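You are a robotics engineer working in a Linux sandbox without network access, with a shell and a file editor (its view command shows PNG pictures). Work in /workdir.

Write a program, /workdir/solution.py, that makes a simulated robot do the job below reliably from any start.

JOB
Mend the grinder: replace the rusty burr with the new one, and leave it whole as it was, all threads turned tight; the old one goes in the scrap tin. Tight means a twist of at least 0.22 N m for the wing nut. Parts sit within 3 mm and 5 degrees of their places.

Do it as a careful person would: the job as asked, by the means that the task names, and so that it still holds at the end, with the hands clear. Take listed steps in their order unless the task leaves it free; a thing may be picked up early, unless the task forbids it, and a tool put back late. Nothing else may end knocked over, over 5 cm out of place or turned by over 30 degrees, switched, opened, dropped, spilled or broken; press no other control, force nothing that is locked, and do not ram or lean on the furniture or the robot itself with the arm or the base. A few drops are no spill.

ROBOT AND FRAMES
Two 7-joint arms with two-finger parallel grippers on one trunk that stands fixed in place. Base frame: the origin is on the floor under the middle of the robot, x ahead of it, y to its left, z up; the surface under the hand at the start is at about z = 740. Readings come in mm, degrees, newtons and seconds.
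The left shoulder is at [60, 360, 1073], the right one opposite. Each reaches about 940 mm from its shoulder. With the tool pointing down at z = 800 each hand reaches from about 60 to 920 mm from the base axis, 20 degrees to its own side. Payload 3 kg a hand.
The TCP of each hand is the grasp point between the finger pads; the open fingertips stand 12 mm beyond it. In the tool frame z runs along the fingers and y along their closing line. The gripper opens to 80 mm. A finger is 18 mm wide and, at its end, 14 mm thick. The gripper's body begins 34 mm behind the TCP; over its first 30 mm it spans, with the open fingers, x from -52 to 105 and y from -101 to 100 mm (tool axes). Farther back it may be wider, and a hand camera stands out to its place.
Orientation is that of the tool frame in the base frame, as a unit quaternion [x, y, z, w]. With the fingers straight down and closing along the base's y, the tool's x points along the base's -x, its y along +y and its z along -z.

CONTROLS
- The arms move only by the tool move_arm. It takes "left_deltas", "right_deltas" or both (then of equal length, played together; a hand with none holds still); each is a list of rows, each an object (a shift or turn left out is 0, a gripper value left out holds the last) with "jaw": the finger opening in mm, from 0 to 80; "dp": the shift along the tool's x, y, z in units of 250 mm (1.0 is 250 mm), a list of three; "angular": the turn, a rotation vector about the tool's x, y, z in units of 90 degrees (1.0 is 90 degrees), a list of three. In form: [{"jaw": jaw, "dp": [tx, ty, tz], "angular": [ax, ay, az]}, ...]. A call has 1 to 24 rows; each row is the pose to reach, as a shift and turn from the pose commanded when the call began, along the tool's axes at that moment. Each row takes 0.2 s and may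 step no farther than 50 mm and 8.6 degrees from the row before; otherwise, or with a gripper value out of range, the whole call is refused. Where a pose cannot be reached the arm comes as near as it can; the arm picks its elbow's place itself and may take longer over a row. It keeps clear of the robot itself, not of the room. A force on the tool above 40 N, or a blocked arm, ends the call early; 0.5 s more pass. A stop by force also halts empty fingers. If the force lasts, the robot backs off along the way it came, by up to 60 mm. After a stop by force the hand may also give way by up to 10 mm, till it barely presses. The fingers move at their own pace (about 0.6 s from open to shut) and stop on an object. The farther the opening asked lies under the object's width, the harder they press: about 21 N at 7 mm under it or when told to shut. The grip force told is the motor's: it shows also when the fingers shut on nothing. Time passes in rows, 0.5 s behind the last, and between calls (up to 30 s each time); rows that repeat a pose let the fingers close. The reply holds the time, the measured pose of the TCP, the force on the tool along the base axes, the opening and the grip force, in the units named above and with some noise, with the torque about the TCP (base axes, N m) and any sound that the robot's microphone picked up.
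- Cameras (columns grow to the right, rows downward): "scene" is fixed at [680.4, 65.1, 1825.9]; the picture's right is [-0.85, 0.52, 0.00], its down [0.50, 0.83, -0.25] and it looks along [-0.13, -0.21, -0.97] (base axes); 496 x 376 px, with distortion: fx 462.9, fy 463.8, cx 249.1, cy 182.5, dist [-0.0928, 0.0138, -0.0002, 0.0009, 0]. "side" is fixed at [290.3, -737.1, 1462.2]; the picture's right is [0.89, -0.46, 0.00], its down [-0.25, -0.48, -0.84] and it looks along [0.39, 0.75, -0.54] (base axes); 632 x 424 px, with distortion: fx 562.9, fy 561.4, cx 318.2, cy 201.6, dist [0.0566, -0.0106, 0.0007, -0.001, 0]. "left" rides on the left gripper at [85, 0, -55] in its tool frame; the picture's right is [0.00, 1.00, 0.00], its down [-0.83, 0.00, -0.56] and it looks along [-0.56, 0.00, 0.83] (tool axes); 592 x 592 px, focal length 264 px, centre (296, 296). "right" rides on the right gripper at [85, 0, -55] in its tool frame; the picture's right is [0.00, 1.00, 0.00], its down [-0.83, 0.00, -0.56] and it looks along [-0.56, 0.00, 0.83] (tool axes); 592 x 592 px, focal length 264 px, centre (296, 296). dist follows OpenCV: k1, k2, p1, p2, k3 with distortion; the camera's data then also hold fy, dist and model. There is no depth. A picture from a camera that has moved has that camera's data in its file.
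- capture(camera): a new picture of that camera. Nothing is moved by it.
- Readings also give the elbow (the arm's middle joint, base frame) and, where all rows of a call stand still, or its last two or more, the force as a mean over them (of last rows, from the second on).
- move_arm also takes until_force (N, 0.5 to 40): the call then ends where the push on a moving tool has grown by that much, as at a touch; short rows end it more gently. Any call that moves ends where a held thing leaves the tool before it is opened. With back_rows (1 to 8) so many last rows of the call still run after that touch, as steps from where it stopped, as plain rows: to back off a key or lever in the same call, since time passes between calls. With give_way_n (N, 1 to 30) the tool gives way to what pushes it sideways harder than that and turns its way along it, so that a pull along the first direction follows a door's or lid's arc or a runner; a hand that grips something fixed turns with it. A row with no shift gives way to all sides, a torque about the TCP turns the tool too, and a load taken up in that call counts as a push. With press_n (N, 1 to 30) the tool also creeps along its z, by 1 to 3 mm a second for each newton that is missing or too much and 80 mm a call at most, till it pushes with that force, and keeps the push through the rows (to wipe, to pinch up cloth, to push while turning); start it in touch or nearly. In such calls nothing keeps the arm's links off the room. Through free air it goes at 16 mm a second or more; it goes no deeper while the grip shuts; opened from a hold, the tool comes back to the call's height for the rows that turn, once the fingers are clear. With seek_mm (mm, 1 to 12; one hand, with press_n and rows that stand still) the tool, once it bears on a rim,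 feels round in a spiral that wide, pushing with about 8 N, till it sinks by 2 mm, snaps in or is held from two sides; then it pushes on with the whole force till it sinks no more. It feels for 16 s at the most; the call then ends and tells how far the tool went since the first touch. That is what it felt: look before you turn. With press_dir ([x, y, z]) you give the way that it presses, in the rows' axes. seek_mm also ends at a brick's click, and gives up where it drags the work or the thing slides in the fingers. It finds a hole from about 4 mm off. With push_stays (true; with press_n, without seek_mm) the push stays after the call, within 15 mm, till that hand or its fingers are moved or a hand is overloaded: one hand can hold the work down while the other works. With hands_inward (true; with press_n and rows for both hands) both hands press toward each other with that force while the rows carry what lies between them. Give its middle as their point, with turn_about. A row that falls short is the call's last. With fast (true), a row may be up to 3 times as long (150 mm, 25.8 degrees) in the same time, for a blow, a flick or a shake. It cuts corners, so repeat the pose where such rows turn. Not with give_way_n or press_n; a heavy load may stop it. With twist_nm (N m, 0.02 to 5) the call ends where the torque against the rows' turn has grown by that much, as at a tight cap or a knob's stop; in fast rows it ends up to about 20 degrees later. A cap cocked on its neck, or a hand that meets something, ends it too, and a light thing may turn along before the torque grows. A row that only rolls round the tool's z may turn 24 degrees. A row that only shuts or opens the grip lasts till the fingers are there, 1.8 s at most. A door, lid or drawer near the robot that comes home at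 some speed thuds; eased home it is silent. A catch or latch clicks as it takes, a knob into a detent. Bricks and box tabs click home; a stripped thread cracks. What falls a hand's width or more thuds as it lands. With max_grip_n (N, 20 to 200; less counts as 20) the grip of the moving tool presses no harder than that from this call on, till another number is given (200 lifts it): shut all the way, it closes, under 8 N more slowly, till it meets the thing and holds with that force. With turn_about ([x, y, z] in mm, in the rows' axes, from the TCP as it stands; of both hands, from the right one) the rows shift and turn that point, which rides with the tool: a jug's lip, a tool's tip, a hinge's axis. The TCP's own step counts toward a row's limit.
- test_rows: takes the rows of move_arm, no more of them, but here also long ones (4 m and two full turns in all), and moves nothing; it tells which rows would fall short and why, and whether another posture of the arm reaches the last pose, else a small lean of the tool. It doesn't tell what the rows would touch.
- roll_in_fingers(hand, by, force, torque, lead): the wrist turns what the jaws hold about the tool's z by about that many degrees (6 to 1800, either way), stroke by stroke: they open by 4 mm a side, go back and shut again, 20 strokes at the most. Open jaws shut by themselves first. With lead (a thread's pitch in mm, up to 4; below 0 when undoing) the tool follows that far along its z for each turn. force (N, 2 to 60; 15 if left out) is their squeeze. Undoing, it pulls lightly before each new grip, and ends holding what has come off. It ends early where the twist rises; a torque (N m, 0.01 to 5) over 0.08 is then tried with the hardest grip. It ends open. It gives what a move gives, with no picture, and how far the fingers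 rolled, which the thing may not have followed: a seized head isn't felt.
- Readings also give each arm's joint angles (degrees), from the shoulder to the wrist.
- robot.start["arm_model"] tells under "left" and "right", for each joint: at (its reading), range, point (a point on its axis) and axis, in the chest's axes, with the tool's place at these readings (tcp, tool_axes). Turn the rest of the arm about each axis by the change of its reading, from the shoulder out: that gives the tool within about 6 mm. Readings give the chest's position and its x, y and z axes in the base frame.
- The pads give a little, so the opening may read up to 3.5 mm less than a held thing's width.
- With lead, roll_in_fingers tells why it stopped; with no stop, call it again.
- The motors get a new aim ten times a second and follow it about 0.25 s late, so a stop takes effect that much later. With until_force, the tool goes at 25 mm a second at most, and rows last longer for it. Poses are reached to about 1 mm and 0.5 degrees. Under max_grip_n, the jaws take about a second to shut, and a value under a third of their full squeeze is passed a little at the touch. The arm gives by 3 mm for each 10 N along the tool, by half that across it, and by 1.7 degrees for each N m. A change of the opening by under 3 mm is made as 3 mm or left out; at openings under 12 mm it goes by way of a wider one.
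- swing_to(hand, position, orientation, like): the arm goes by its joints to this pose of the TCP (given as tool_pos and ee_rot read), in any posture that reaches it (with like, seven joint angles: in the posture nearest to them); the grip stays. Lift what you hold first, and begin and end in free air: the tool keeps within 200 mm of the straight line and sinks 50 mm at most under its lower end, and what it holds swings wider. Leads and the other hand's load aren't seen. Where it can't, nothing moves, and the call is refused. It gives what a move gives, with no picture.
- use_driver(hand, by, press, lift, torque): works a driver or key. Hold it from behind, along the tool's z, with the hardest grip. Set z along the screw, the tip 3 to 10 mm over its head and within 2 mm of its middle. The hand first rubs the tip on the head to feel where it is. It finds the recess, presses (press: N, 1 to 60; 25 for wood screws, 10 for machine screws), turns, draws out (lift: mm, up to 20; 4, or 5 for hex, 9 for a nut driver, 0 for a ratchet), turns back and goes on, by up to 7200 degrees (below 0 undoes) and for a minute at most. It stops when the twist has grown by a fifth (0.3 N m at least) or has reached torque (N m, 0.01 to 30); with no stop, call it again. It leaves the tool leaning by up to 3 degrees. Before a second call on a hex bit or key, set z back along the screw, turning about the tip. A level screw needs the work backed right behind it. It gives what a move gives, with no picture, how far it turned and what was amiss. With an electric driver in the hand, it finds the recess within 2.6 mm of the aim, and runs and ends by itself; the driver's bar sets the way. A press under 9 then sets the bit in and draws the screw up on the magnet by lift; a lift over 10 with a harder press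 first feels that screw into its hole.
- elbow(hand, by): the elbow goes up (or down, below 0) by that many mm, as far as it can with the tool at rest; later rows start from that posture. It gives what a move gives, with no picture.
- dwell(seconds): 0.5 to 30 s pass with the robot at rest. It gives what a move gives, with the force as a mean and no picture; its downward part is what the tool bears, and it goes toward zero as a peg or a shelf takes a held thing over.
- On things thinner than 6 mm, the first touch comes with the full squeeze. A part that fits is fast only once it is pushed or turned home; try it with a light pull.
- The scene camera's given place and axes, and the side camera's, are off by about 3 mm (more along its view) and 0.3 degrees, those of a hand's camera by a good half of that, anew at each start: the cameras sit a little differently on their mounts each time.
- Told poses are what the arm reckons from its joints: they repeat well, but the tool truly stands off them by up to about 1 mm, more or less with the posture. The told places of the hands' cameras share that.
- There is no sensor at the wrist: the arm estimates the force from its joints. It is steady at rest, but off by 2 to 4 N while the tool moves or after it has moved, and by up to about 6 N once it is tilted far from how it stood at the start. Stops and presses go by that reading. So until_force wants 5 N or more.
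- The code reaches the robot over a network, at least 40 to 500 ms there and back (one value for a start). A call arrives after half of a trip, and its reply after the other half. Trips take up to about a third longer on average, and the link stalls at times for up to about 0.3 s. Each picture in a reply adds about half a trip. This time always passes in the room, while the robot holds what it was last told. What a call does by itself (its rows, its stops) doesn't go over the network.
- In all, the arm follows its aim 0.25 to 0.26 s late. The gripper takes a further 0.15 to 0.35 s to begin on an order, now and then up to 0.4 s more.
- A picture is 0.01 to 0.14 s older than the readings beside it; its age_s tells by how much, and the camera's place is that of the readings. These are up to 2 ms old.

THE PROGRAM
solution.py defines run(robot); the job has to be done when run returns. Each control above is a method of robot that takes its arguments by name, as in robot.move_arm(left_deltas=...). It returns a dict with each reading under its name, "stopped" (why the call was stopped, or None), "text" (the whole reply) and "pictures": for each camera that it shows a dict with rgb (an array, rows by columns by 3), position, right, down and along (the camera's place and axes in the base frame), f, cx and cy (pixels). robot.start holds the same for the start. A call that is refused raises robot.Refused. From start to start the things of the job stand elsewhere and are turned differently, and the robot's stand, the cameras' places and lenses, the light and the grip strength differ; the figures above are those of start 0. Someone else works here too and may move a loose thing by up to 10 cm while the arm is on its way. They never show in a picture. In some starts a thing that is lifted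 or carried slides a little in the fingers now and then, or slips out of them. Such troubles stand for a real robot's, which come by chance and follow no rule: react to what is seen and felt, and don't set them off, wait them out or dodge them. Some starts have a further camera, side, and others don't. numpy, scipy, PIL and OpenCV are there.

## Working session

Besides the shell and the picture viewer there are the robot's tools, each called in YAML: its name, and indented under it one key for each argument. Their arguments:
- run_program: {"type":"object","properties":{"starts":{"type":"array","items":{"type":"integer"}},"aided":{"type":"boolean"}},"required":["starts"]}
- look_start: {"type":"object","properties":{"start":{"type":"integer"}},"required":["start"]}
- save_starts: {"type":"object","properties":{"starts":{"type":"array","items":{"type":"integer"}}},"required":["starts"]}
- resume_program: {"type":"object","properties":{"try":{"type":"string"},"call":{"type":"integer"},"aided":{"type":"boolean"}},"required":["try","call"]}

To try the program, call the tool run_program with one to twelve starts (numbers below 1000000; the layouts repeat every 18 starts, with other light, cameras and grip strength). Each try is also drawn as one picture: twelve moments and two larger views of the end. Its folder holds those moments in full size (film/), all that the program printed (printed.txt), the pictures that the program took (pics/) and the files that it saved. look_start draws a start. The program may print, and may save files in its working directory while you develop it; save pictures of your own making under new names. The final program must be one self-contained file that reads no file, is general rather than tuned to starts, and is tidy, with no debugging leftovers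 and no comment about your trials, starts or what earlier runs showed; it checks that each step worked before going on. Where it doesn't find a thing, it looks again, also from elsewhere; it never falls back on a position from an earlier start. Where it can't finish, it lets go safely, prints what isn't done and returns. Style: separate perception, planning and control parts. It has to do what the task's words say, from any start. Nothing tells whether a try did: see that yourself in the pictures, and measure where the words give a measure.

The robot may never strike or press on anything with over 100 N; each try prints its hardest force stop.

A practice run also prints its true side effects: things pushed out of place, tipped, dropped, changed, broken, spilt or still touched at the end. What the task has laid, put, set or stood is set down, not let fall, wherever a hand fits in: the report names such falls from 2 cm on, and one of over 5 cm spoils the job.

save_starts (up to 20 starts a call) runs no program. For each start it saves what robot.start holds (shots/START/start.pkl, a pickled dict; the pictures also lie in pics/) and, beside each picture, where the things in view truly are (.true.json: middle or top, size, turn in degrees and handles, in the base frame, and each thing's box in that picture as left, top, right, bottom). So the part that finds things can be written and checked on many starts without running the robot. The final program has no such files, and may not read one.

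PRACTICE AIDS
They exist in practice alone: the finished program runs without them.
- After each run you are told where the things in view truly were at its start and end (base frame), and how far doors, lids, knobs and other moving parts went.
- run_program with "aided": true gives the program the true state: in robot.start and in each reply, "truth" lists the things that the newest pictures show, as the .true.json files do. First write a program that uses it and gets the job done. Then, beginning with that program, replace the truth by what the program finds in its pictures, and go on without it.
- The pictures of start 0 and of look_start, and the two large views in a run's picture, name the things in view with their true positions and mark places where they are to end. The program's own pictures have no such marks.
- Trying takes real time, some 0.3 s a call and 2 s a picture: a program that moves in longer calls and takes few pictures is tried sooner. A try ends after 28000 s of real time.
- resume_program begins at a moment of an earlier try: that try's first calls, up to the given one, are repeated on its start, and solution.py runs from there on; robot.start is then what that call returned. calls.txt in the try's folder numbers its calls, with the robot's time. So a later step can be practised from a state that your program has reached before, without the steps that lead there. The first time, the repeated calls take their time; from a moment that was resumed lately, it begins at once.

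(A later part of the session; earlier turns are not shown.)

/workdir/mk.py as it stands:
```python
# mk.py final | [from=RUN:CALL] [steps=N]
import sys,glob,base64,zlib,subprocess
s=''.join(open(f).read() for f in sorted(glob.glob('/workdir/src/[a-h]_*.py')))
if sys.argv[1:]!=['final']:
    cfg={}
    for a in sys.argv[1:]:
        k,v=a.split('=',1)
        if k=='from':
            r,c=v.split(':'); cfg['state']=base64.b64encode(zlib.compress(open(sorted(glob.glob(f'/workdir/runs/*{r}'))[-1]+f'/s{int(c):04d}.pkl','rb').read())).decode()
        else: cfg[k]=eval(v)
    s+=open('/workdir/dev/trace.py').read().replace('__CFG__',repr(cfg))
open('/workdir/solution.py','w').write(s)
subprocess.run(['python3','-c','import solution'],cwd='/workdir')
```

```bash
cd /workdir; ls; ls runs | tail -30; cat mk.sh; cat rs.sh; cat lg.sh; wc -l src/*; cmp solution.py solution_048.py && echo same
```

```text
cal.py
data
dev
dm.py
dry.py
e1.py
e2.py
e3.py
ed.py
fl.py
hp.py
kin.py
lg.sh
loc.py
log.txt
mc.py
mc2.py
mc3.py
mcf
mcf_old
mk.py
mk.sh
mont.py
mounts.pkl
mt.py
o1.txt
o2.txt
off.py
p136.py
pics
reg.py
rests.py
rs.sh
runs
sheet.py
shots
solution.py
solution_035.py
solution_041.py
solution_048.py
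src
src_bak1
src_bak2
src_bak3
src_bak4
src_bak5
start0
summ.py
sv.py
t.out
t.py
t2.py
t3.py
t4.py
t5.py
t6.py
t7.py
tl.py
tm.py
v
vis.py
x1.txt
zs.py
041_start138
042_start136
043_start136
044_start136
045_start128
046_start136
047_start139
047_start140
047_start141
047_start142
047_start143
047_start144
047_start145
047_start146
047_start147
047_start148
047_start149
047_start150
048_start151
048_start152
048_start153
048_start154
048_start155
048_start156
048_start157
048_start158
048_start159
048_start160
048_start161
048_start162
python3 /workdir/mk.py "$@"
# rs.sh RUN : compact trouble summary for all starts of a run
for d in /workdir/runs/$1_start*; do echo "== $(basename $d) $(grep -c . $d/log.txt) $(grep AXIS $d/log.txt | tail -1 | sed 's/.*AXIS//;s/ y.*//')"; sh /workdir/lg.sh $(basename $d) | grep -E "STOP|TROUBLE|LOCATE|ONSP|RIGHTING|RIPPLE|Error" | grep -v -E "tighten_nut|ONSPINDLE wing nut True.*91[234]\.|slipped out" | sed 's/stopped in row.*hand)//;s/the commanded.*//;s/^L[0-9]* //;s/the held thing left the tool/SLIP/;s/lay.look_from.travel/lay/' | cut -c1-${2:-105}; grep "tighten_nut r" $d/log.txt | tail -9 | head -7 | sed -E 's/.*\] y(-?[0-9]+) .*Tz (-?[0-9.]+) J.*/\1:\2/' | tr '\n' ' '; echo; done
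# lg.sh run [from call] [to call]: summary lines only, or all lines in a range
f=$(ls -d /workdir/runs/*$1 | tail -1)/log.txt
if [ -z "$2" ]; then grep -E "STOP|DROP|LOCATE|CAND|RIPPLE|RIGHTING|FOLLOW|HELD|SPINDLE|TROUBLE|SPOT|AXIS|Error|File|END|LOOK" $f | awk '/LOOK/{l=$4;next}{print "L" l,$0}' | sed 's/  */ /g' | cut -c1-150; else awk -v a=$2 -v b=$3 '{c=substr($1,2)+0} c>=a&&c<=b' $f | sed 's/  */ /g' | cut -c1-200; fi
   28 src/a_head.py
  244 src/b_geometry.py
   42 src/c_shapes.py
  207 src/d_perception.py
  309 src/e_world.py
  344 src/f_planning.py
  140 src/g_control.py
  571 src/h_job.py
 1885 total
same
```

```bash
cd /workdir; cat src/h_*.py
```

```text
# ======================================================================================
# The job
# ======================================================================================

class Job:
    """The steps of the job. Each step starts from what is known of the world, so it can be tried again."""

    ATTEMPTS = 10
    SURVEY = [(520, -330, 1120), (520, -80, 1120), (500, 120, 1120),    # places of the hand for looking over the table
              (620, -200, 1100), (600, 40, 1100), (480, -520, 1120)]
    AROUND = [(0, 0), (1.2, 0), (-1.2, 0), (0, 1.2), (0, -1.2), (2, 1.2), (-2, -1.2), (2, -1.2), (-2, 1.2)]
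    PITCH = 1.5                         # of the spindle's thread
    TIGHT = 0.55                        # N m: the 0.22 asked for, and room for the error of the reading

    def __init__(self, robot):
        self.world = World()
        self.plan = Planner(self.world)
        self.hands = self.right, self.left = Hand(robot, 'right'), Hand(robot, 'left')
        self.hand = self.right          # the one at work
        self.threaded = False           # whether the nut has been started on its thread again

    def steps(self):
        world = self.world
        stack = [world.bush, world.crank, world.bell, world.runner]
        return [('find the things', self.survey), ('measure the grinder', self.measure),
                *[(f'take off the {part.name}', partial(self.park, part)) for part in [world.nut, *stack]],
                ('put the rusty burr in the tin', self.scrap),
                *[(f'fit the {part.name}', partial(self.fit, part)) for part in [world.new_burr, *stack[::-1]]],
                ('screw the wing nut tight', self.screw_on), ('check the work', self.check)]

    def run(self):
        steps = self.steps()
        try:
            while steps:
                self.persist(*steps[0])
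                del steps[0]
            print('Done: the new burr is fitted, the nut is tight and the rusty burr is in the tin.')
        except Exception as trouble:
            print(f'Stopped: {trouble}. Not done: {"; ".join(name for name, _ in steps)}.')
        ending = [('set down what is held', self.empty_hand), ('let go', self.let_go), ('withdraw', self.rest)]
        for name, step in ending:
            try:
                self.persist(name, step)
            except Exception as trouble:
                print(f'Stopped: {trouble}.')

    def persist(self, name, step):
        for _ in range(self.ATTEMPTS):
            try:
                return step()
            except Retry as trouble:
                print(f'{name}: {trouble}')
                if isinstance(trouble, Slip):
                    self.sort_out_slip()
        raise Failed(f'could not {name}')

    # ---- getting about

    def travel(self, goal, jaw=None):
        """Take the hand to a pose, over the things. The opening of the fingers changes only if they are empty."""
        hand = self.hand
        jaw = None if hand.part else jaw
        if hand.contorted:
            hand.unfold()
        pace = (20, 4) if hand.part else (30, 6)
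        up, across = self.plan.route(hand.arm, hand.aim, goal, max(hand.gap, jaw or 0), hand.load, pace)
        hand.move(*up)
        hand.move(*across, jaw=jaw)

    def look_from(self, tool, jaw=80):
        self.travel(tool, jaw)
        return self.hand.look()

    def rest(self):
        """Take the hand at work out of the way."""
        self.travel(self.hand.home, jaw=80)

    def use(self, hand):
        if hand is not self.hand:
            self.rest()
            self.hand = hand
        if not hand.mounts:
            self.look_from(hand.home)

    # ---- finding things

    def survey(self):
        self.hand = self.left
        self.rest()
        self.hand, views = self.right, []
        for place in self.SURVEY:
            views.append(self.look_from(pointing(place), jaw=20 if len(views) == 1 else 80))
            if len(views) >= 3 and not self.world.survey(views):
                return
        missing = [thing.name for thing in self.world.survey(views) if thing is not self.world.leaflet]
        if missing:
            raise Retry(f'the {missing[0]} is not to be seen')

    def grinder_views(self, height=50):
        """Views from three sides, with the tool at the height above the nut's seat."""
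        top = carry(self.world.axis, [0, 0, self.world.nut.seat + height])
        return [self.look_from(self.hand.arm.within_reach(pointing(top, yaw))) for yaw in (-60, 30, 120)]

    def measure(self):
        views = self.grinder_views()
        self.world.measure_grinder(views)
        if not self.world.follow(self.world.nut, views):
            raise Retry('the wing nut is not to be seen')

    def search_views(self, thing):
        """Views round where a thing was lost, then all over the table, then round the grinder."""
        arm, last = self.hand.arm, carry(thing.lost_at, thing.shape.middle)
        yield from map(self.look_from, self.plan.lookouts(arm, last, 240, (0, 70, -70)))
        yield from (self.look_from(tool) for tool in map(pointing, self.SURVEY) if arm.solve(tool) is not None)
        yield from map(self.look_from, self.plan.lookouts(arm, self.world.axis[:3, 3], 300, (100, -100, 150, -150)))

    def close_views(self, place, height):
        """Views of a place from two sides, as far as the hand gets there."""
        lookouts = self.plan.lookouts(self.hand.arm, place, height, (0, 60, -60, 120, -120, 180))
        return [self.look_from(tool) for tool in itertools.islice(lookouts, 2)]

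    def find_perched(self, thing):
        """Look whether a part lost over the grinder is on the spindle, or a burr lost near the bell on top of that."""
        world, bell = self.world, self.world.bell
        if thing.seat and np.linalg.norm((thing.lost_at - world.axis)[:2, 3]) < 45:
            return world.on_spindle(thing, self.grinder_views(95))
        if thing.shape is BURR:
            self.find(bell)
            if bell.stands and np.linalg.norm((thing.lost_at - bell.pose)[:2, 3]) < 130:
                views = self.close_views(carry(bell.pose, [0, 0, BELL.height + 20]), 200)
                if len(views) > 1:
                    self.confirm(bell, views)
                    return world.on_bell(thing, views)
        return False

    def find(self, thing):
        """Make sure that a thing's pose is known. A clear sighting ends the search; else the best one counts."""
        if thing.pose is not None:
            return
        if not self.hand.part:
            self.use(self.right)
        if self.find_perched(thing):
            return
        inspected, best = [], (None, thing.seen)
        for view in self.search_views(thing):
            leads = (place for place in self.world.leads(thing, view)
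                     if all(np.linalg.norm(place - other) > 25 for other in inspected))
            for place in itertools.islice(leads, 2):
                inspected.append(place)
                if views := self.close_views(place, 130):
                    best = max(best, self.world.locate(thing, views, place), key=lambda fit: fit[1])
                if best[1] > thing.seen + 0.07:
                    thing.pose = best[0]
                    return
        thing.pose = best[0]
        if thing.pose is None:
            raise Retry(f'the {thing.name} is not to be found')

    def confirm(self, thing, views):
        """Bring a thing's pose up to date, or else note that it is lost."""
        if not self.world.follow(thing, views):
            thing.lose(thing.pose)
            raise Retry(f'the {thing.name} is not where it was')

    def approach(self, thing, tool, gap):
        """Bring the tool over its place at a thing, and make sure that the thing is still there.

        Returns the tool's pose at the thing as it lies now.
        """
        views, planned = [], thing.pose
        for height in (30,) if self.world.on_grinder(planned) else (70, 30):
            before = thing.pose
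            goal = shift(z=height) @ before @ inverse(planned) @ tool
            if views:
                self.hand.move(goal)
            views.append(self.hand.look() if views else self.look_from(goal, gap))
            self.confirm(thing, views)
            if np.abs(carry(thing.pose - before, thing.shape.skin)).max() > (12 if len(views) == 1 else 4):
                raise Retry(f'the {thing.name} had shifted')
        return thing.pose @ inverse(planned) @ tool

    # ---- choosing how to hold a part

    def rise(self, pose):
        """How far something at this pose must be lifted to be free."""
        top = self.world.axis[2, 3] + SPINDLE.height
        return top + 12 - pose[2, 3] if self.world.on_grinder(pose) else 70

    def stance(self, hand, shape, pose, tool, gap, margin):
        """The best tool pose for having a shape at a pose, with the tool as given in the shape's frame; or None."""
        if hand is not self.right and self.world.on_grinder(pose):
            return None
        tools = [turned @ tool for turned in alike(shape, pose)]
        return self.plan.stance(hand.arm, tools, gap, self.world.beside(pose), self.rise(pose), margin)

    def choose(self, shape, pose, goal=None):
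        """A hand, a grip and a tool pose to take a standing part so that it can be put at the goal; or None."""
        if tilt_of(pose) > (25 if self.world.on_grinder(pose) else 10):
            return None
        for margin, grip, hand in itertools.product((10, 5, 2), GRIPS[shape], self.hands):
            if goal is None or self.stance(hand, shape, goal, grip.tool, grip.width + 6, margin) is not None:
                tool = self.stance(hand, shape, pose, grip.tool, grip.opening, margin)
                if tool is not None:
                    return hand, grip, tool
        return None

    def placing(self, pose):
        """The tool pose that has the held part at the pose, or None."""
        hand = self.hand
        tools = (self.stance(hand, hand.part.shape, pose, inverse(hand.held), hand.gap + 6, margin)
                 for margin in (10, 5, 2))
        return next((tool for tool in tools if tool is not None), None)

    def stand(self, goal):
        """The place on top of the bell where a burr changes grips on its way to the goal; None if that won't do."""
        bell = self.world.bell
        self.find(bell)
        pose = bell.pose @ shift(z=BELL.height)
        return pose if tilt_of(pose) < 3 and self.choose(BURR, pose, goal) else None

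    # ---- handling parts

    def fetch(self, part, goal):
        """Get the part into a hand that can put it at the goal; returns the tool's pose for that."""
        world = self.world
        for _ in range(self.ATTEMPTS):
            hand = self.hand
            if hand.part is part:
                if (tool := self.placing(goal)) is not None:
                    return tool
                stand = self.stand(goal) if part.shape is BURR else None
                if stand is not None and (tool := self.placing(stand)) is not None:
                    self.lay(tool, world.bell)
            self.empty_hand()
            self.find(part)
            choice = self.choose(part.shape, part.pose, goal)
            if choice is None and part.shape is BURR:
                if self.stand(goal) is None and world.bell not in world.beside(part.pose):
                    self.park(world.bell)
                if (stand := self.stand(goal)) is not None:
                    choice = self.choose(BURR, part.pose, stand)
            self.take(part, choice)
        raise Failed(f'the {part.name} cannot be brought to its place')

    def park(self, part):
        """Stand a part on a free place on the table."""
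        for _ in range(self.ATTEMPTS):
            if self.hand.part is not part:
                self.empty_hand()
                self.find(part)
                self.take(part)
            self.empty_hand()
            if part.stands:
                return
        raise Failed(f'the {part.name} cannot be stood up')

    def take(self, part, choice=None):
        """Pick up a part, as chosen or else in the way that is best for standing it on the table."""
        choice = choice or self.choose(part.shape, part.pose) or self.plan.righting(part, self.hands)
        if choice is None:
            self.push_out(part)
            raise Retry(f'the {part.name} had to be pushed into the open')
        hand, grip, tool = choice
        self.use(hand)
        tool = self.approach(part, tool, grip.opening)
        on_bell = part.shape is BURR and self.world.bell in self.world.beside(part.pose)
        goal = shift(z=2.5) @ tool if on_bell else tool     # the fingertips must miss the bell, which is as wide
        hand.settle(shift(z=16) @ goal, 0.5)
        if hand.feel(goal[2, 3] - hand.tool[2, 3], 8) > 3:
            hand.feel(25, 15)
            raise Retry(f'the fingers met something on their way to the {part.name}')
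        hand.settle(goal, 0.5)
        off = inverse(hand.tool) @ tool
        hand.held = placed(off, off[:3, 3] * [1, 0, 1]) @ inverse(grip.tool)
        self.shut(grip)
        on_grinder = self.world.on_grinder(part.pose)
        hand.part, hand.grip, part.pose = part, grip, None
        if on_grinder and part is self.world.nut:
            self.unscrew()
        elif on_grinder:
            hand.move(upright(hand.tool @ hand.held) @ inverse(hand.held))
        if hand.feel(self.rise(hand.tool @ hand.held), 14) > 5:
            self.release()
            raise Retry(f'the {part.name} stuck')

    def push_out(self, part):
        """Push a part that the fingers cannot get round toward the open table."""
        push = None if self.world.on_grinder(part.pose) else self.plan.pushing(part, self.hands)
        if push is None:
            raise Failed(f'no hand can get at the {part.name}')
        hand, gap, first, last = push
        self.use(hand)
        self.travel(shift(z=40) @ first, gap)
        if hand.feel(-40, 8) < 3:
            hand.play(hand.arm.between(hand.aim, last, 4, 5), until_force=10)
        part.lose(shift(*(hand.tool - first)[:2, 3]) @ part.pose)
        hand.feel(50, 15)

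    def shut(self, grip):
        self.hand.set_jaw(0)
        if abs(self.hand.gap - grip.width + 1) > 3:
            self.hand.set_jaw(grip.opening)
            self.hand.feel(30, 15)
            raise Retry('the fingers did not get a proper hold')

    def release(self, opening=None, surface=None):
        """Let go, lift the hand and look whether the part stays as it was left, or as it must settle on a surface."""
        hand = self.hand
        part, hand.part = hand.part, None
        part.pose = hand.tool @ hand.held
        if surface is not None:
            part.pose = part.shape.toppled(part.pose, surface)
        hand.set_jaw(opening or hand.grip.opening)
        hand.feel(35, 15)
        self.confirm(part, [hand.look()])

    def sort_out_slip(self):
        """Find out what the fingers have closed on: a narrower place of the part, nothing, or the grinder."""
        hand = self.hand
        hand.call('dwell', seconds=1.0)
        top = self.world.axis[2, 3] + SPINDLE.height + NUT.height
        at_grinder = self.world.on_grinder(hand.tool) and hand.tool[2, 3] < top + 2
        if hand.gap > 1.5 and not at_grinder:
            hand.grip = hand.grip._replace(width=hand.gap + 1)
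            return
        part, hand.part = hand.part, None
        part.lose(hand.tool @ hand.held)
        if at_grinder:
            hand.set_jaw(hand.grip.opening)

    def check_hold(self, views):
        """Measure how the part sits in the fingers; returns whether it is seen there."""
        hand = self.hand
        held, support = in_fingers(hand.part.shape, hand.held, views)
        if support > 0.33:
            hand.held = held
        return support > 0.33

    def check_room(self, pose):
        """Make sure that the hand can still bring the part to a pose, with the part as it now sits in the fingers."""
        hand, near = self.hand, self.world.beside(pose)
        for height in (0, 15, 30):
            if not self.plan.clear(shift(z=height) @ pose @ inverse(hand.held), hand.gap + 6, near=near, margin=0):
                raise Retry(f'there is no room for the hand with the {hand.part.name} as it is held')

    def lay(self, tool, support=None):
        """Set the held part down with the tool at this pose, on the table or on a support that may have been moved."""
        hand = self.hand
        pose = tool @ hand.held
        view = self.look_from(shift(z=30) @ tool)
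        seen = self.check_hold([view])
        if support:
            pose = inverse(support.pose) @ pose
            self.confirm(support, [view])
            pose = support.pose @ pose
        tool = pose @ inverse(hand.held)
        self.check_room(pose)
        hand.settle(shift(z=10 if seen else 30) @ tool, 0.5)
        if hand.feel(-16 if seen else -60) > 11 and seen:
            hand.feel(25, 15)
            raise Retry(f'the {hand.part.name} met something on its way down')
        self.release(hand.gap + 7 if support is self.world.tin else None, hand.part.shape.lowest(pose))

    def empty_hand(self):
        """Set down what the hand holds on a free place, as nearly upright as the grip allows."""
        hand = self.hand
        if hand.part:
            shape = hand.part.shape
            tilted = way_down(shape, hand.held, hand.gap)[1]
            tilted = shape.grounded(shift(*-carry(tilted, shape.middle)) @ tilted, 0.0)
            hands = self.hands if hand is self.left or shape in (BELL, BURR) else [hand]
            for place in self.plan.parking(hand.part, [each.arm for each in hands])[:120:3]:
                tools = [shift(*place) @ turn(z=yaw) @ tilted @ inverse(hand.held) for yaw in range(0, 360, 15)]
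                tool = self.plan.stance(hand.arm, tools, hand.grip.opening, (), 70, 20)
                if tool is not None:
                    return self.lay(tool)
            raise Failed(f'there is no room for the {hand.part.name}')

    def let_go(self):
        """The last resort for a part that could not be set down properly: lower it until it touches, and open."""
        hand = self.hand
        if hand.part:
            hand.feel(self.world.table - hand.tool[2, 3])
            hand.part = None
            hand.set_jaw(hand.grip.opening)

    # ---- the work on the grinder

    def scrap(self):
        tin, burr = self.world.tin, self.world.old_burr
        self.find(tin)
        self.lay(self.fetch(burr, tin.pose @ shift(z=4)), tin)
        if (np.abs(carry(inverse(tin.pose), burr.middle)) > [34, 24, 18]).any():
            raise Retry('the rusty burr does not lie in the tin')

    def line_up(self, part, tool):
        """Hold the part over the spindle, with the tool turned as given, and measure both from two sides."""
        hand = self.hand
        over = shift(z=self.rise(tool @ hand.held)) @ tool
        sides = [over @ shift(y=side) for side in (-25, 25)]
        inward = shift(*sum((hand.arm.within_reach(side) - side)[:3, 3] for side in sides))
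        views = [self.look_from(inward @ sides[0])]
        hand.move(inward @ sides[1])
        views.append(hand.look())
        self.world.sight_spindle(views)
        if part is self.world.crank:
            self.world.follow(self.world.runner, views)
        if not self.check_hold(views):
            self.empty_hand()
            raise Retry(f'the {part.name} did not sit well in the fingers')

    def aims(self, pose):
        """Tool poses that have the held part at the pose, and then at places ever farther round it."""
        hand = self.hand
        for x, y in self.AROUND:
            self.check_hold([hand.look()])
            tool = pose @ inverse(hand.held)
            yield shift(*carry(turn(z=hand.arm.yaw(tool)), [x, y, 0])) @ tool

    def lower_to(self, height):
        """Lower the tool until the part is on its seat, at about this height; where the part binds, rock it."""
        hand = self.hand
        for force in (8, 14, 20):
            if hand.tool[2, 3] > height + 12:
                hand.feel(height + 8 - hand.tool[2, 3], force + 2)
            hand.feel(height - 5 - hand.tool[2, 3], force)
            if hand.tool[2, 3] < height + 3:
                break
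            hand.rock(force)

    def fit(self, part):
        world = self.world
        if self.hand.part is not part:
            self.find(part)
            if world.seated(part):
                return
        seat = world.seat_of(part)
        tool = self.fetch(part, seat)
        hand = self.hand
        turned = inverse(seat) @ tool @ hand.held
        self.line_up(part, tool)
        seat = world.seat_of(part) @ turned
        self.check_room(seat)
        entry = {world.bell: 4, world.crank: 13}.get(part, SPINDLE.height - part.seat)
        hand.move(shift(z=self.rise(seat) - 4) @ seat @ inverse(hand.held))
        if self.rise(seat) - entry > 20:
            hand.feel(entry + 12 - self.rise(seat), 8)
        for tool in self.aims(seat):
            hand.settle(shift(z=entry + 3) @ tool)
            hand.feel(-10)
            if hand.tool[2, 3] < tool[2, 3] + entry - 2.5:
                break
            hand.feel(7, 15)
        else:
            raise Retry(f'the {part.name} would not go on')
        self.lower_to(tool[2, 3])
        if part is world.crank:
            hand.turn_held(wrap(yaw_of(world.axis) - yaw_of(hand.tool @ hand.held)), 0.5)
        self.release()
        if not world.seated(part) and world.on_grinder(part.pose):
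            self.confirm(part, self.grinder_views(95))
        if not world.seated(part):
            raise Retry(f'the {part.name} is not down on its seat')

    def nut_is_free(self):
        """Pull lightly on the held nut."""
        free = self.hand.feel(3, 20) < 1.4
        if not free:
            self.hand.move(shift(z=-3) @ self.hand.aim)
        return free

    def unscrew(self):
        """Undo the nut, which the hand has gripped, by half turns until a light pull takes it off."""
        def comes_off():
            return (hand.tool @ hand.held)[2, 3] > self.world.axis[2, 3] + SPINDLE.height - 3.5 and self.nut_is_free()

        hand, nut = self.hand, self.world.nut
        if comes_off():
            return
        end = hand.arm.yaws(hand.tool)[1] - 6
        for _ in range(20):
            angle = end - hand.arm.yaw(hand.aim)
            hand.roll(angle, angle * self.PITCH / 360)
            if comes_off():
                return
            hand.part, nut.pose = None, hand.tool @ hand.held
            hand.roll(-180, jaw=hand.grip.opening)
            self.shut(hand.grip)
            hand.part, nut.pose = nut, None
        self.release()
        raise Failed('the wing nut does not come off')

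    def start_nut(self):
        """Set the nut on the spindle and turn it as far as the wrist goes; the thread has to hold it against a pull."""
        world, nut = self.world, self.world.nut
        self.fetch(nut, world.seat_of(nut))
        hand = self.hand
        low, high = hand.arm.yaws(world.axis) + [12, -12]
        turned = turn(z=high - 90 - yaw_of(world.axis)) @ shift(z=SPINDLE.height)
        self.line_up(nut, world.spindle.pose @ turned @ inverse(hand.held))
        top = world.spindle.pose @ turned
        hand.move(shift(z=8) @ top @ inverse(hand.held))
        for tool in self.aims(top):
            hand.settle(shift(z=3) @ tool)
            hand.feel(-8, 5)
            hand.turn_held(low - high, (low - high) * self.PITCH / 360)
            if not self.nut_is_free():
                return self.release()
            hand.feel(7, 15)
            hand.move(shift(z=8) @ tool)
        raise Retry('the thread did not take')

    def tighten_nut(self):
        """Drive the nut down with the half open fingers behind its wings; returns whether it came tight."""
        world, hand = self.world, self.hand
        low, high = hand.arm.yaws(world.axis) + [8, -8]
        yaw = high - (high - yaw_of(world.nut.pose)) % 180
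        over = pointing(carry(world.spindle.pose, [0, 0, world.nut.seat + 54]), yaw)
        self.travel(over, jaw=32)
        hand.settle(over, 0.5)
        if hand.feel(-30, 8) > 3:
            hand.feel(30, 15)
            return False
        slack = [hand.twist]            # the readings with the fingers off the wings
        twists = [0.0, 0.0]             # how far the readings while turning are above those
        short_steps = 0                 # how many are left to go, once the nut has been felt to bear
        for _ in range(120):
            room = hand.arm.yaw(hand.aim) - low
            if min(twists[-2:]) > self.TIGHT:
                break
            if room < 12:
                hand.roll(25)
                hand.roll(180, jaw=58)
                hand.roll(-21, jaw=32, step=4)
                slack.append(hand.twist)
                continue
            if short_steps or twists[-1] > self.TIGHT / 2:
                hand.roll(-3)
                short_steps = max(0, short_steps - 1)
            elif not hand.roll(-min(room, 84), step=4, twist_nm=0.4):
                short_steps = 8
            twists.append(hand.twist - np.median(slack))
        hand.roll(20)
        hand.feel(35, 15)
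        return min(twists[-2:]) > self.TIGHT

    def screw_on(self):
        world, nut = self.world, self.world.nut
        if not self.threaded:
            self.start_nut()
            self.threaded = True
        tight = self.tighten_nut()
        nut.lose(world.seat_of(nut))
        self.threaded = world.on_spindle(nut, self.grinder_views())
        if not (tight and world.seated(nut)):
            raise Retry('the wing nut is not down tight')

    def check(self):
        """Look once more at the whole grinder."""
        world = self.world
        self.use(self.right)
        views = self.grinder_views()
        for part in (world.bell, world.crank, world.bush, world.nut):
            if not (world.follow(part, views) and world.seated(part)):
                raise Retry(f'the {part.name} is not seen in its place')


def run(robot):
    Job(robot).run()
```

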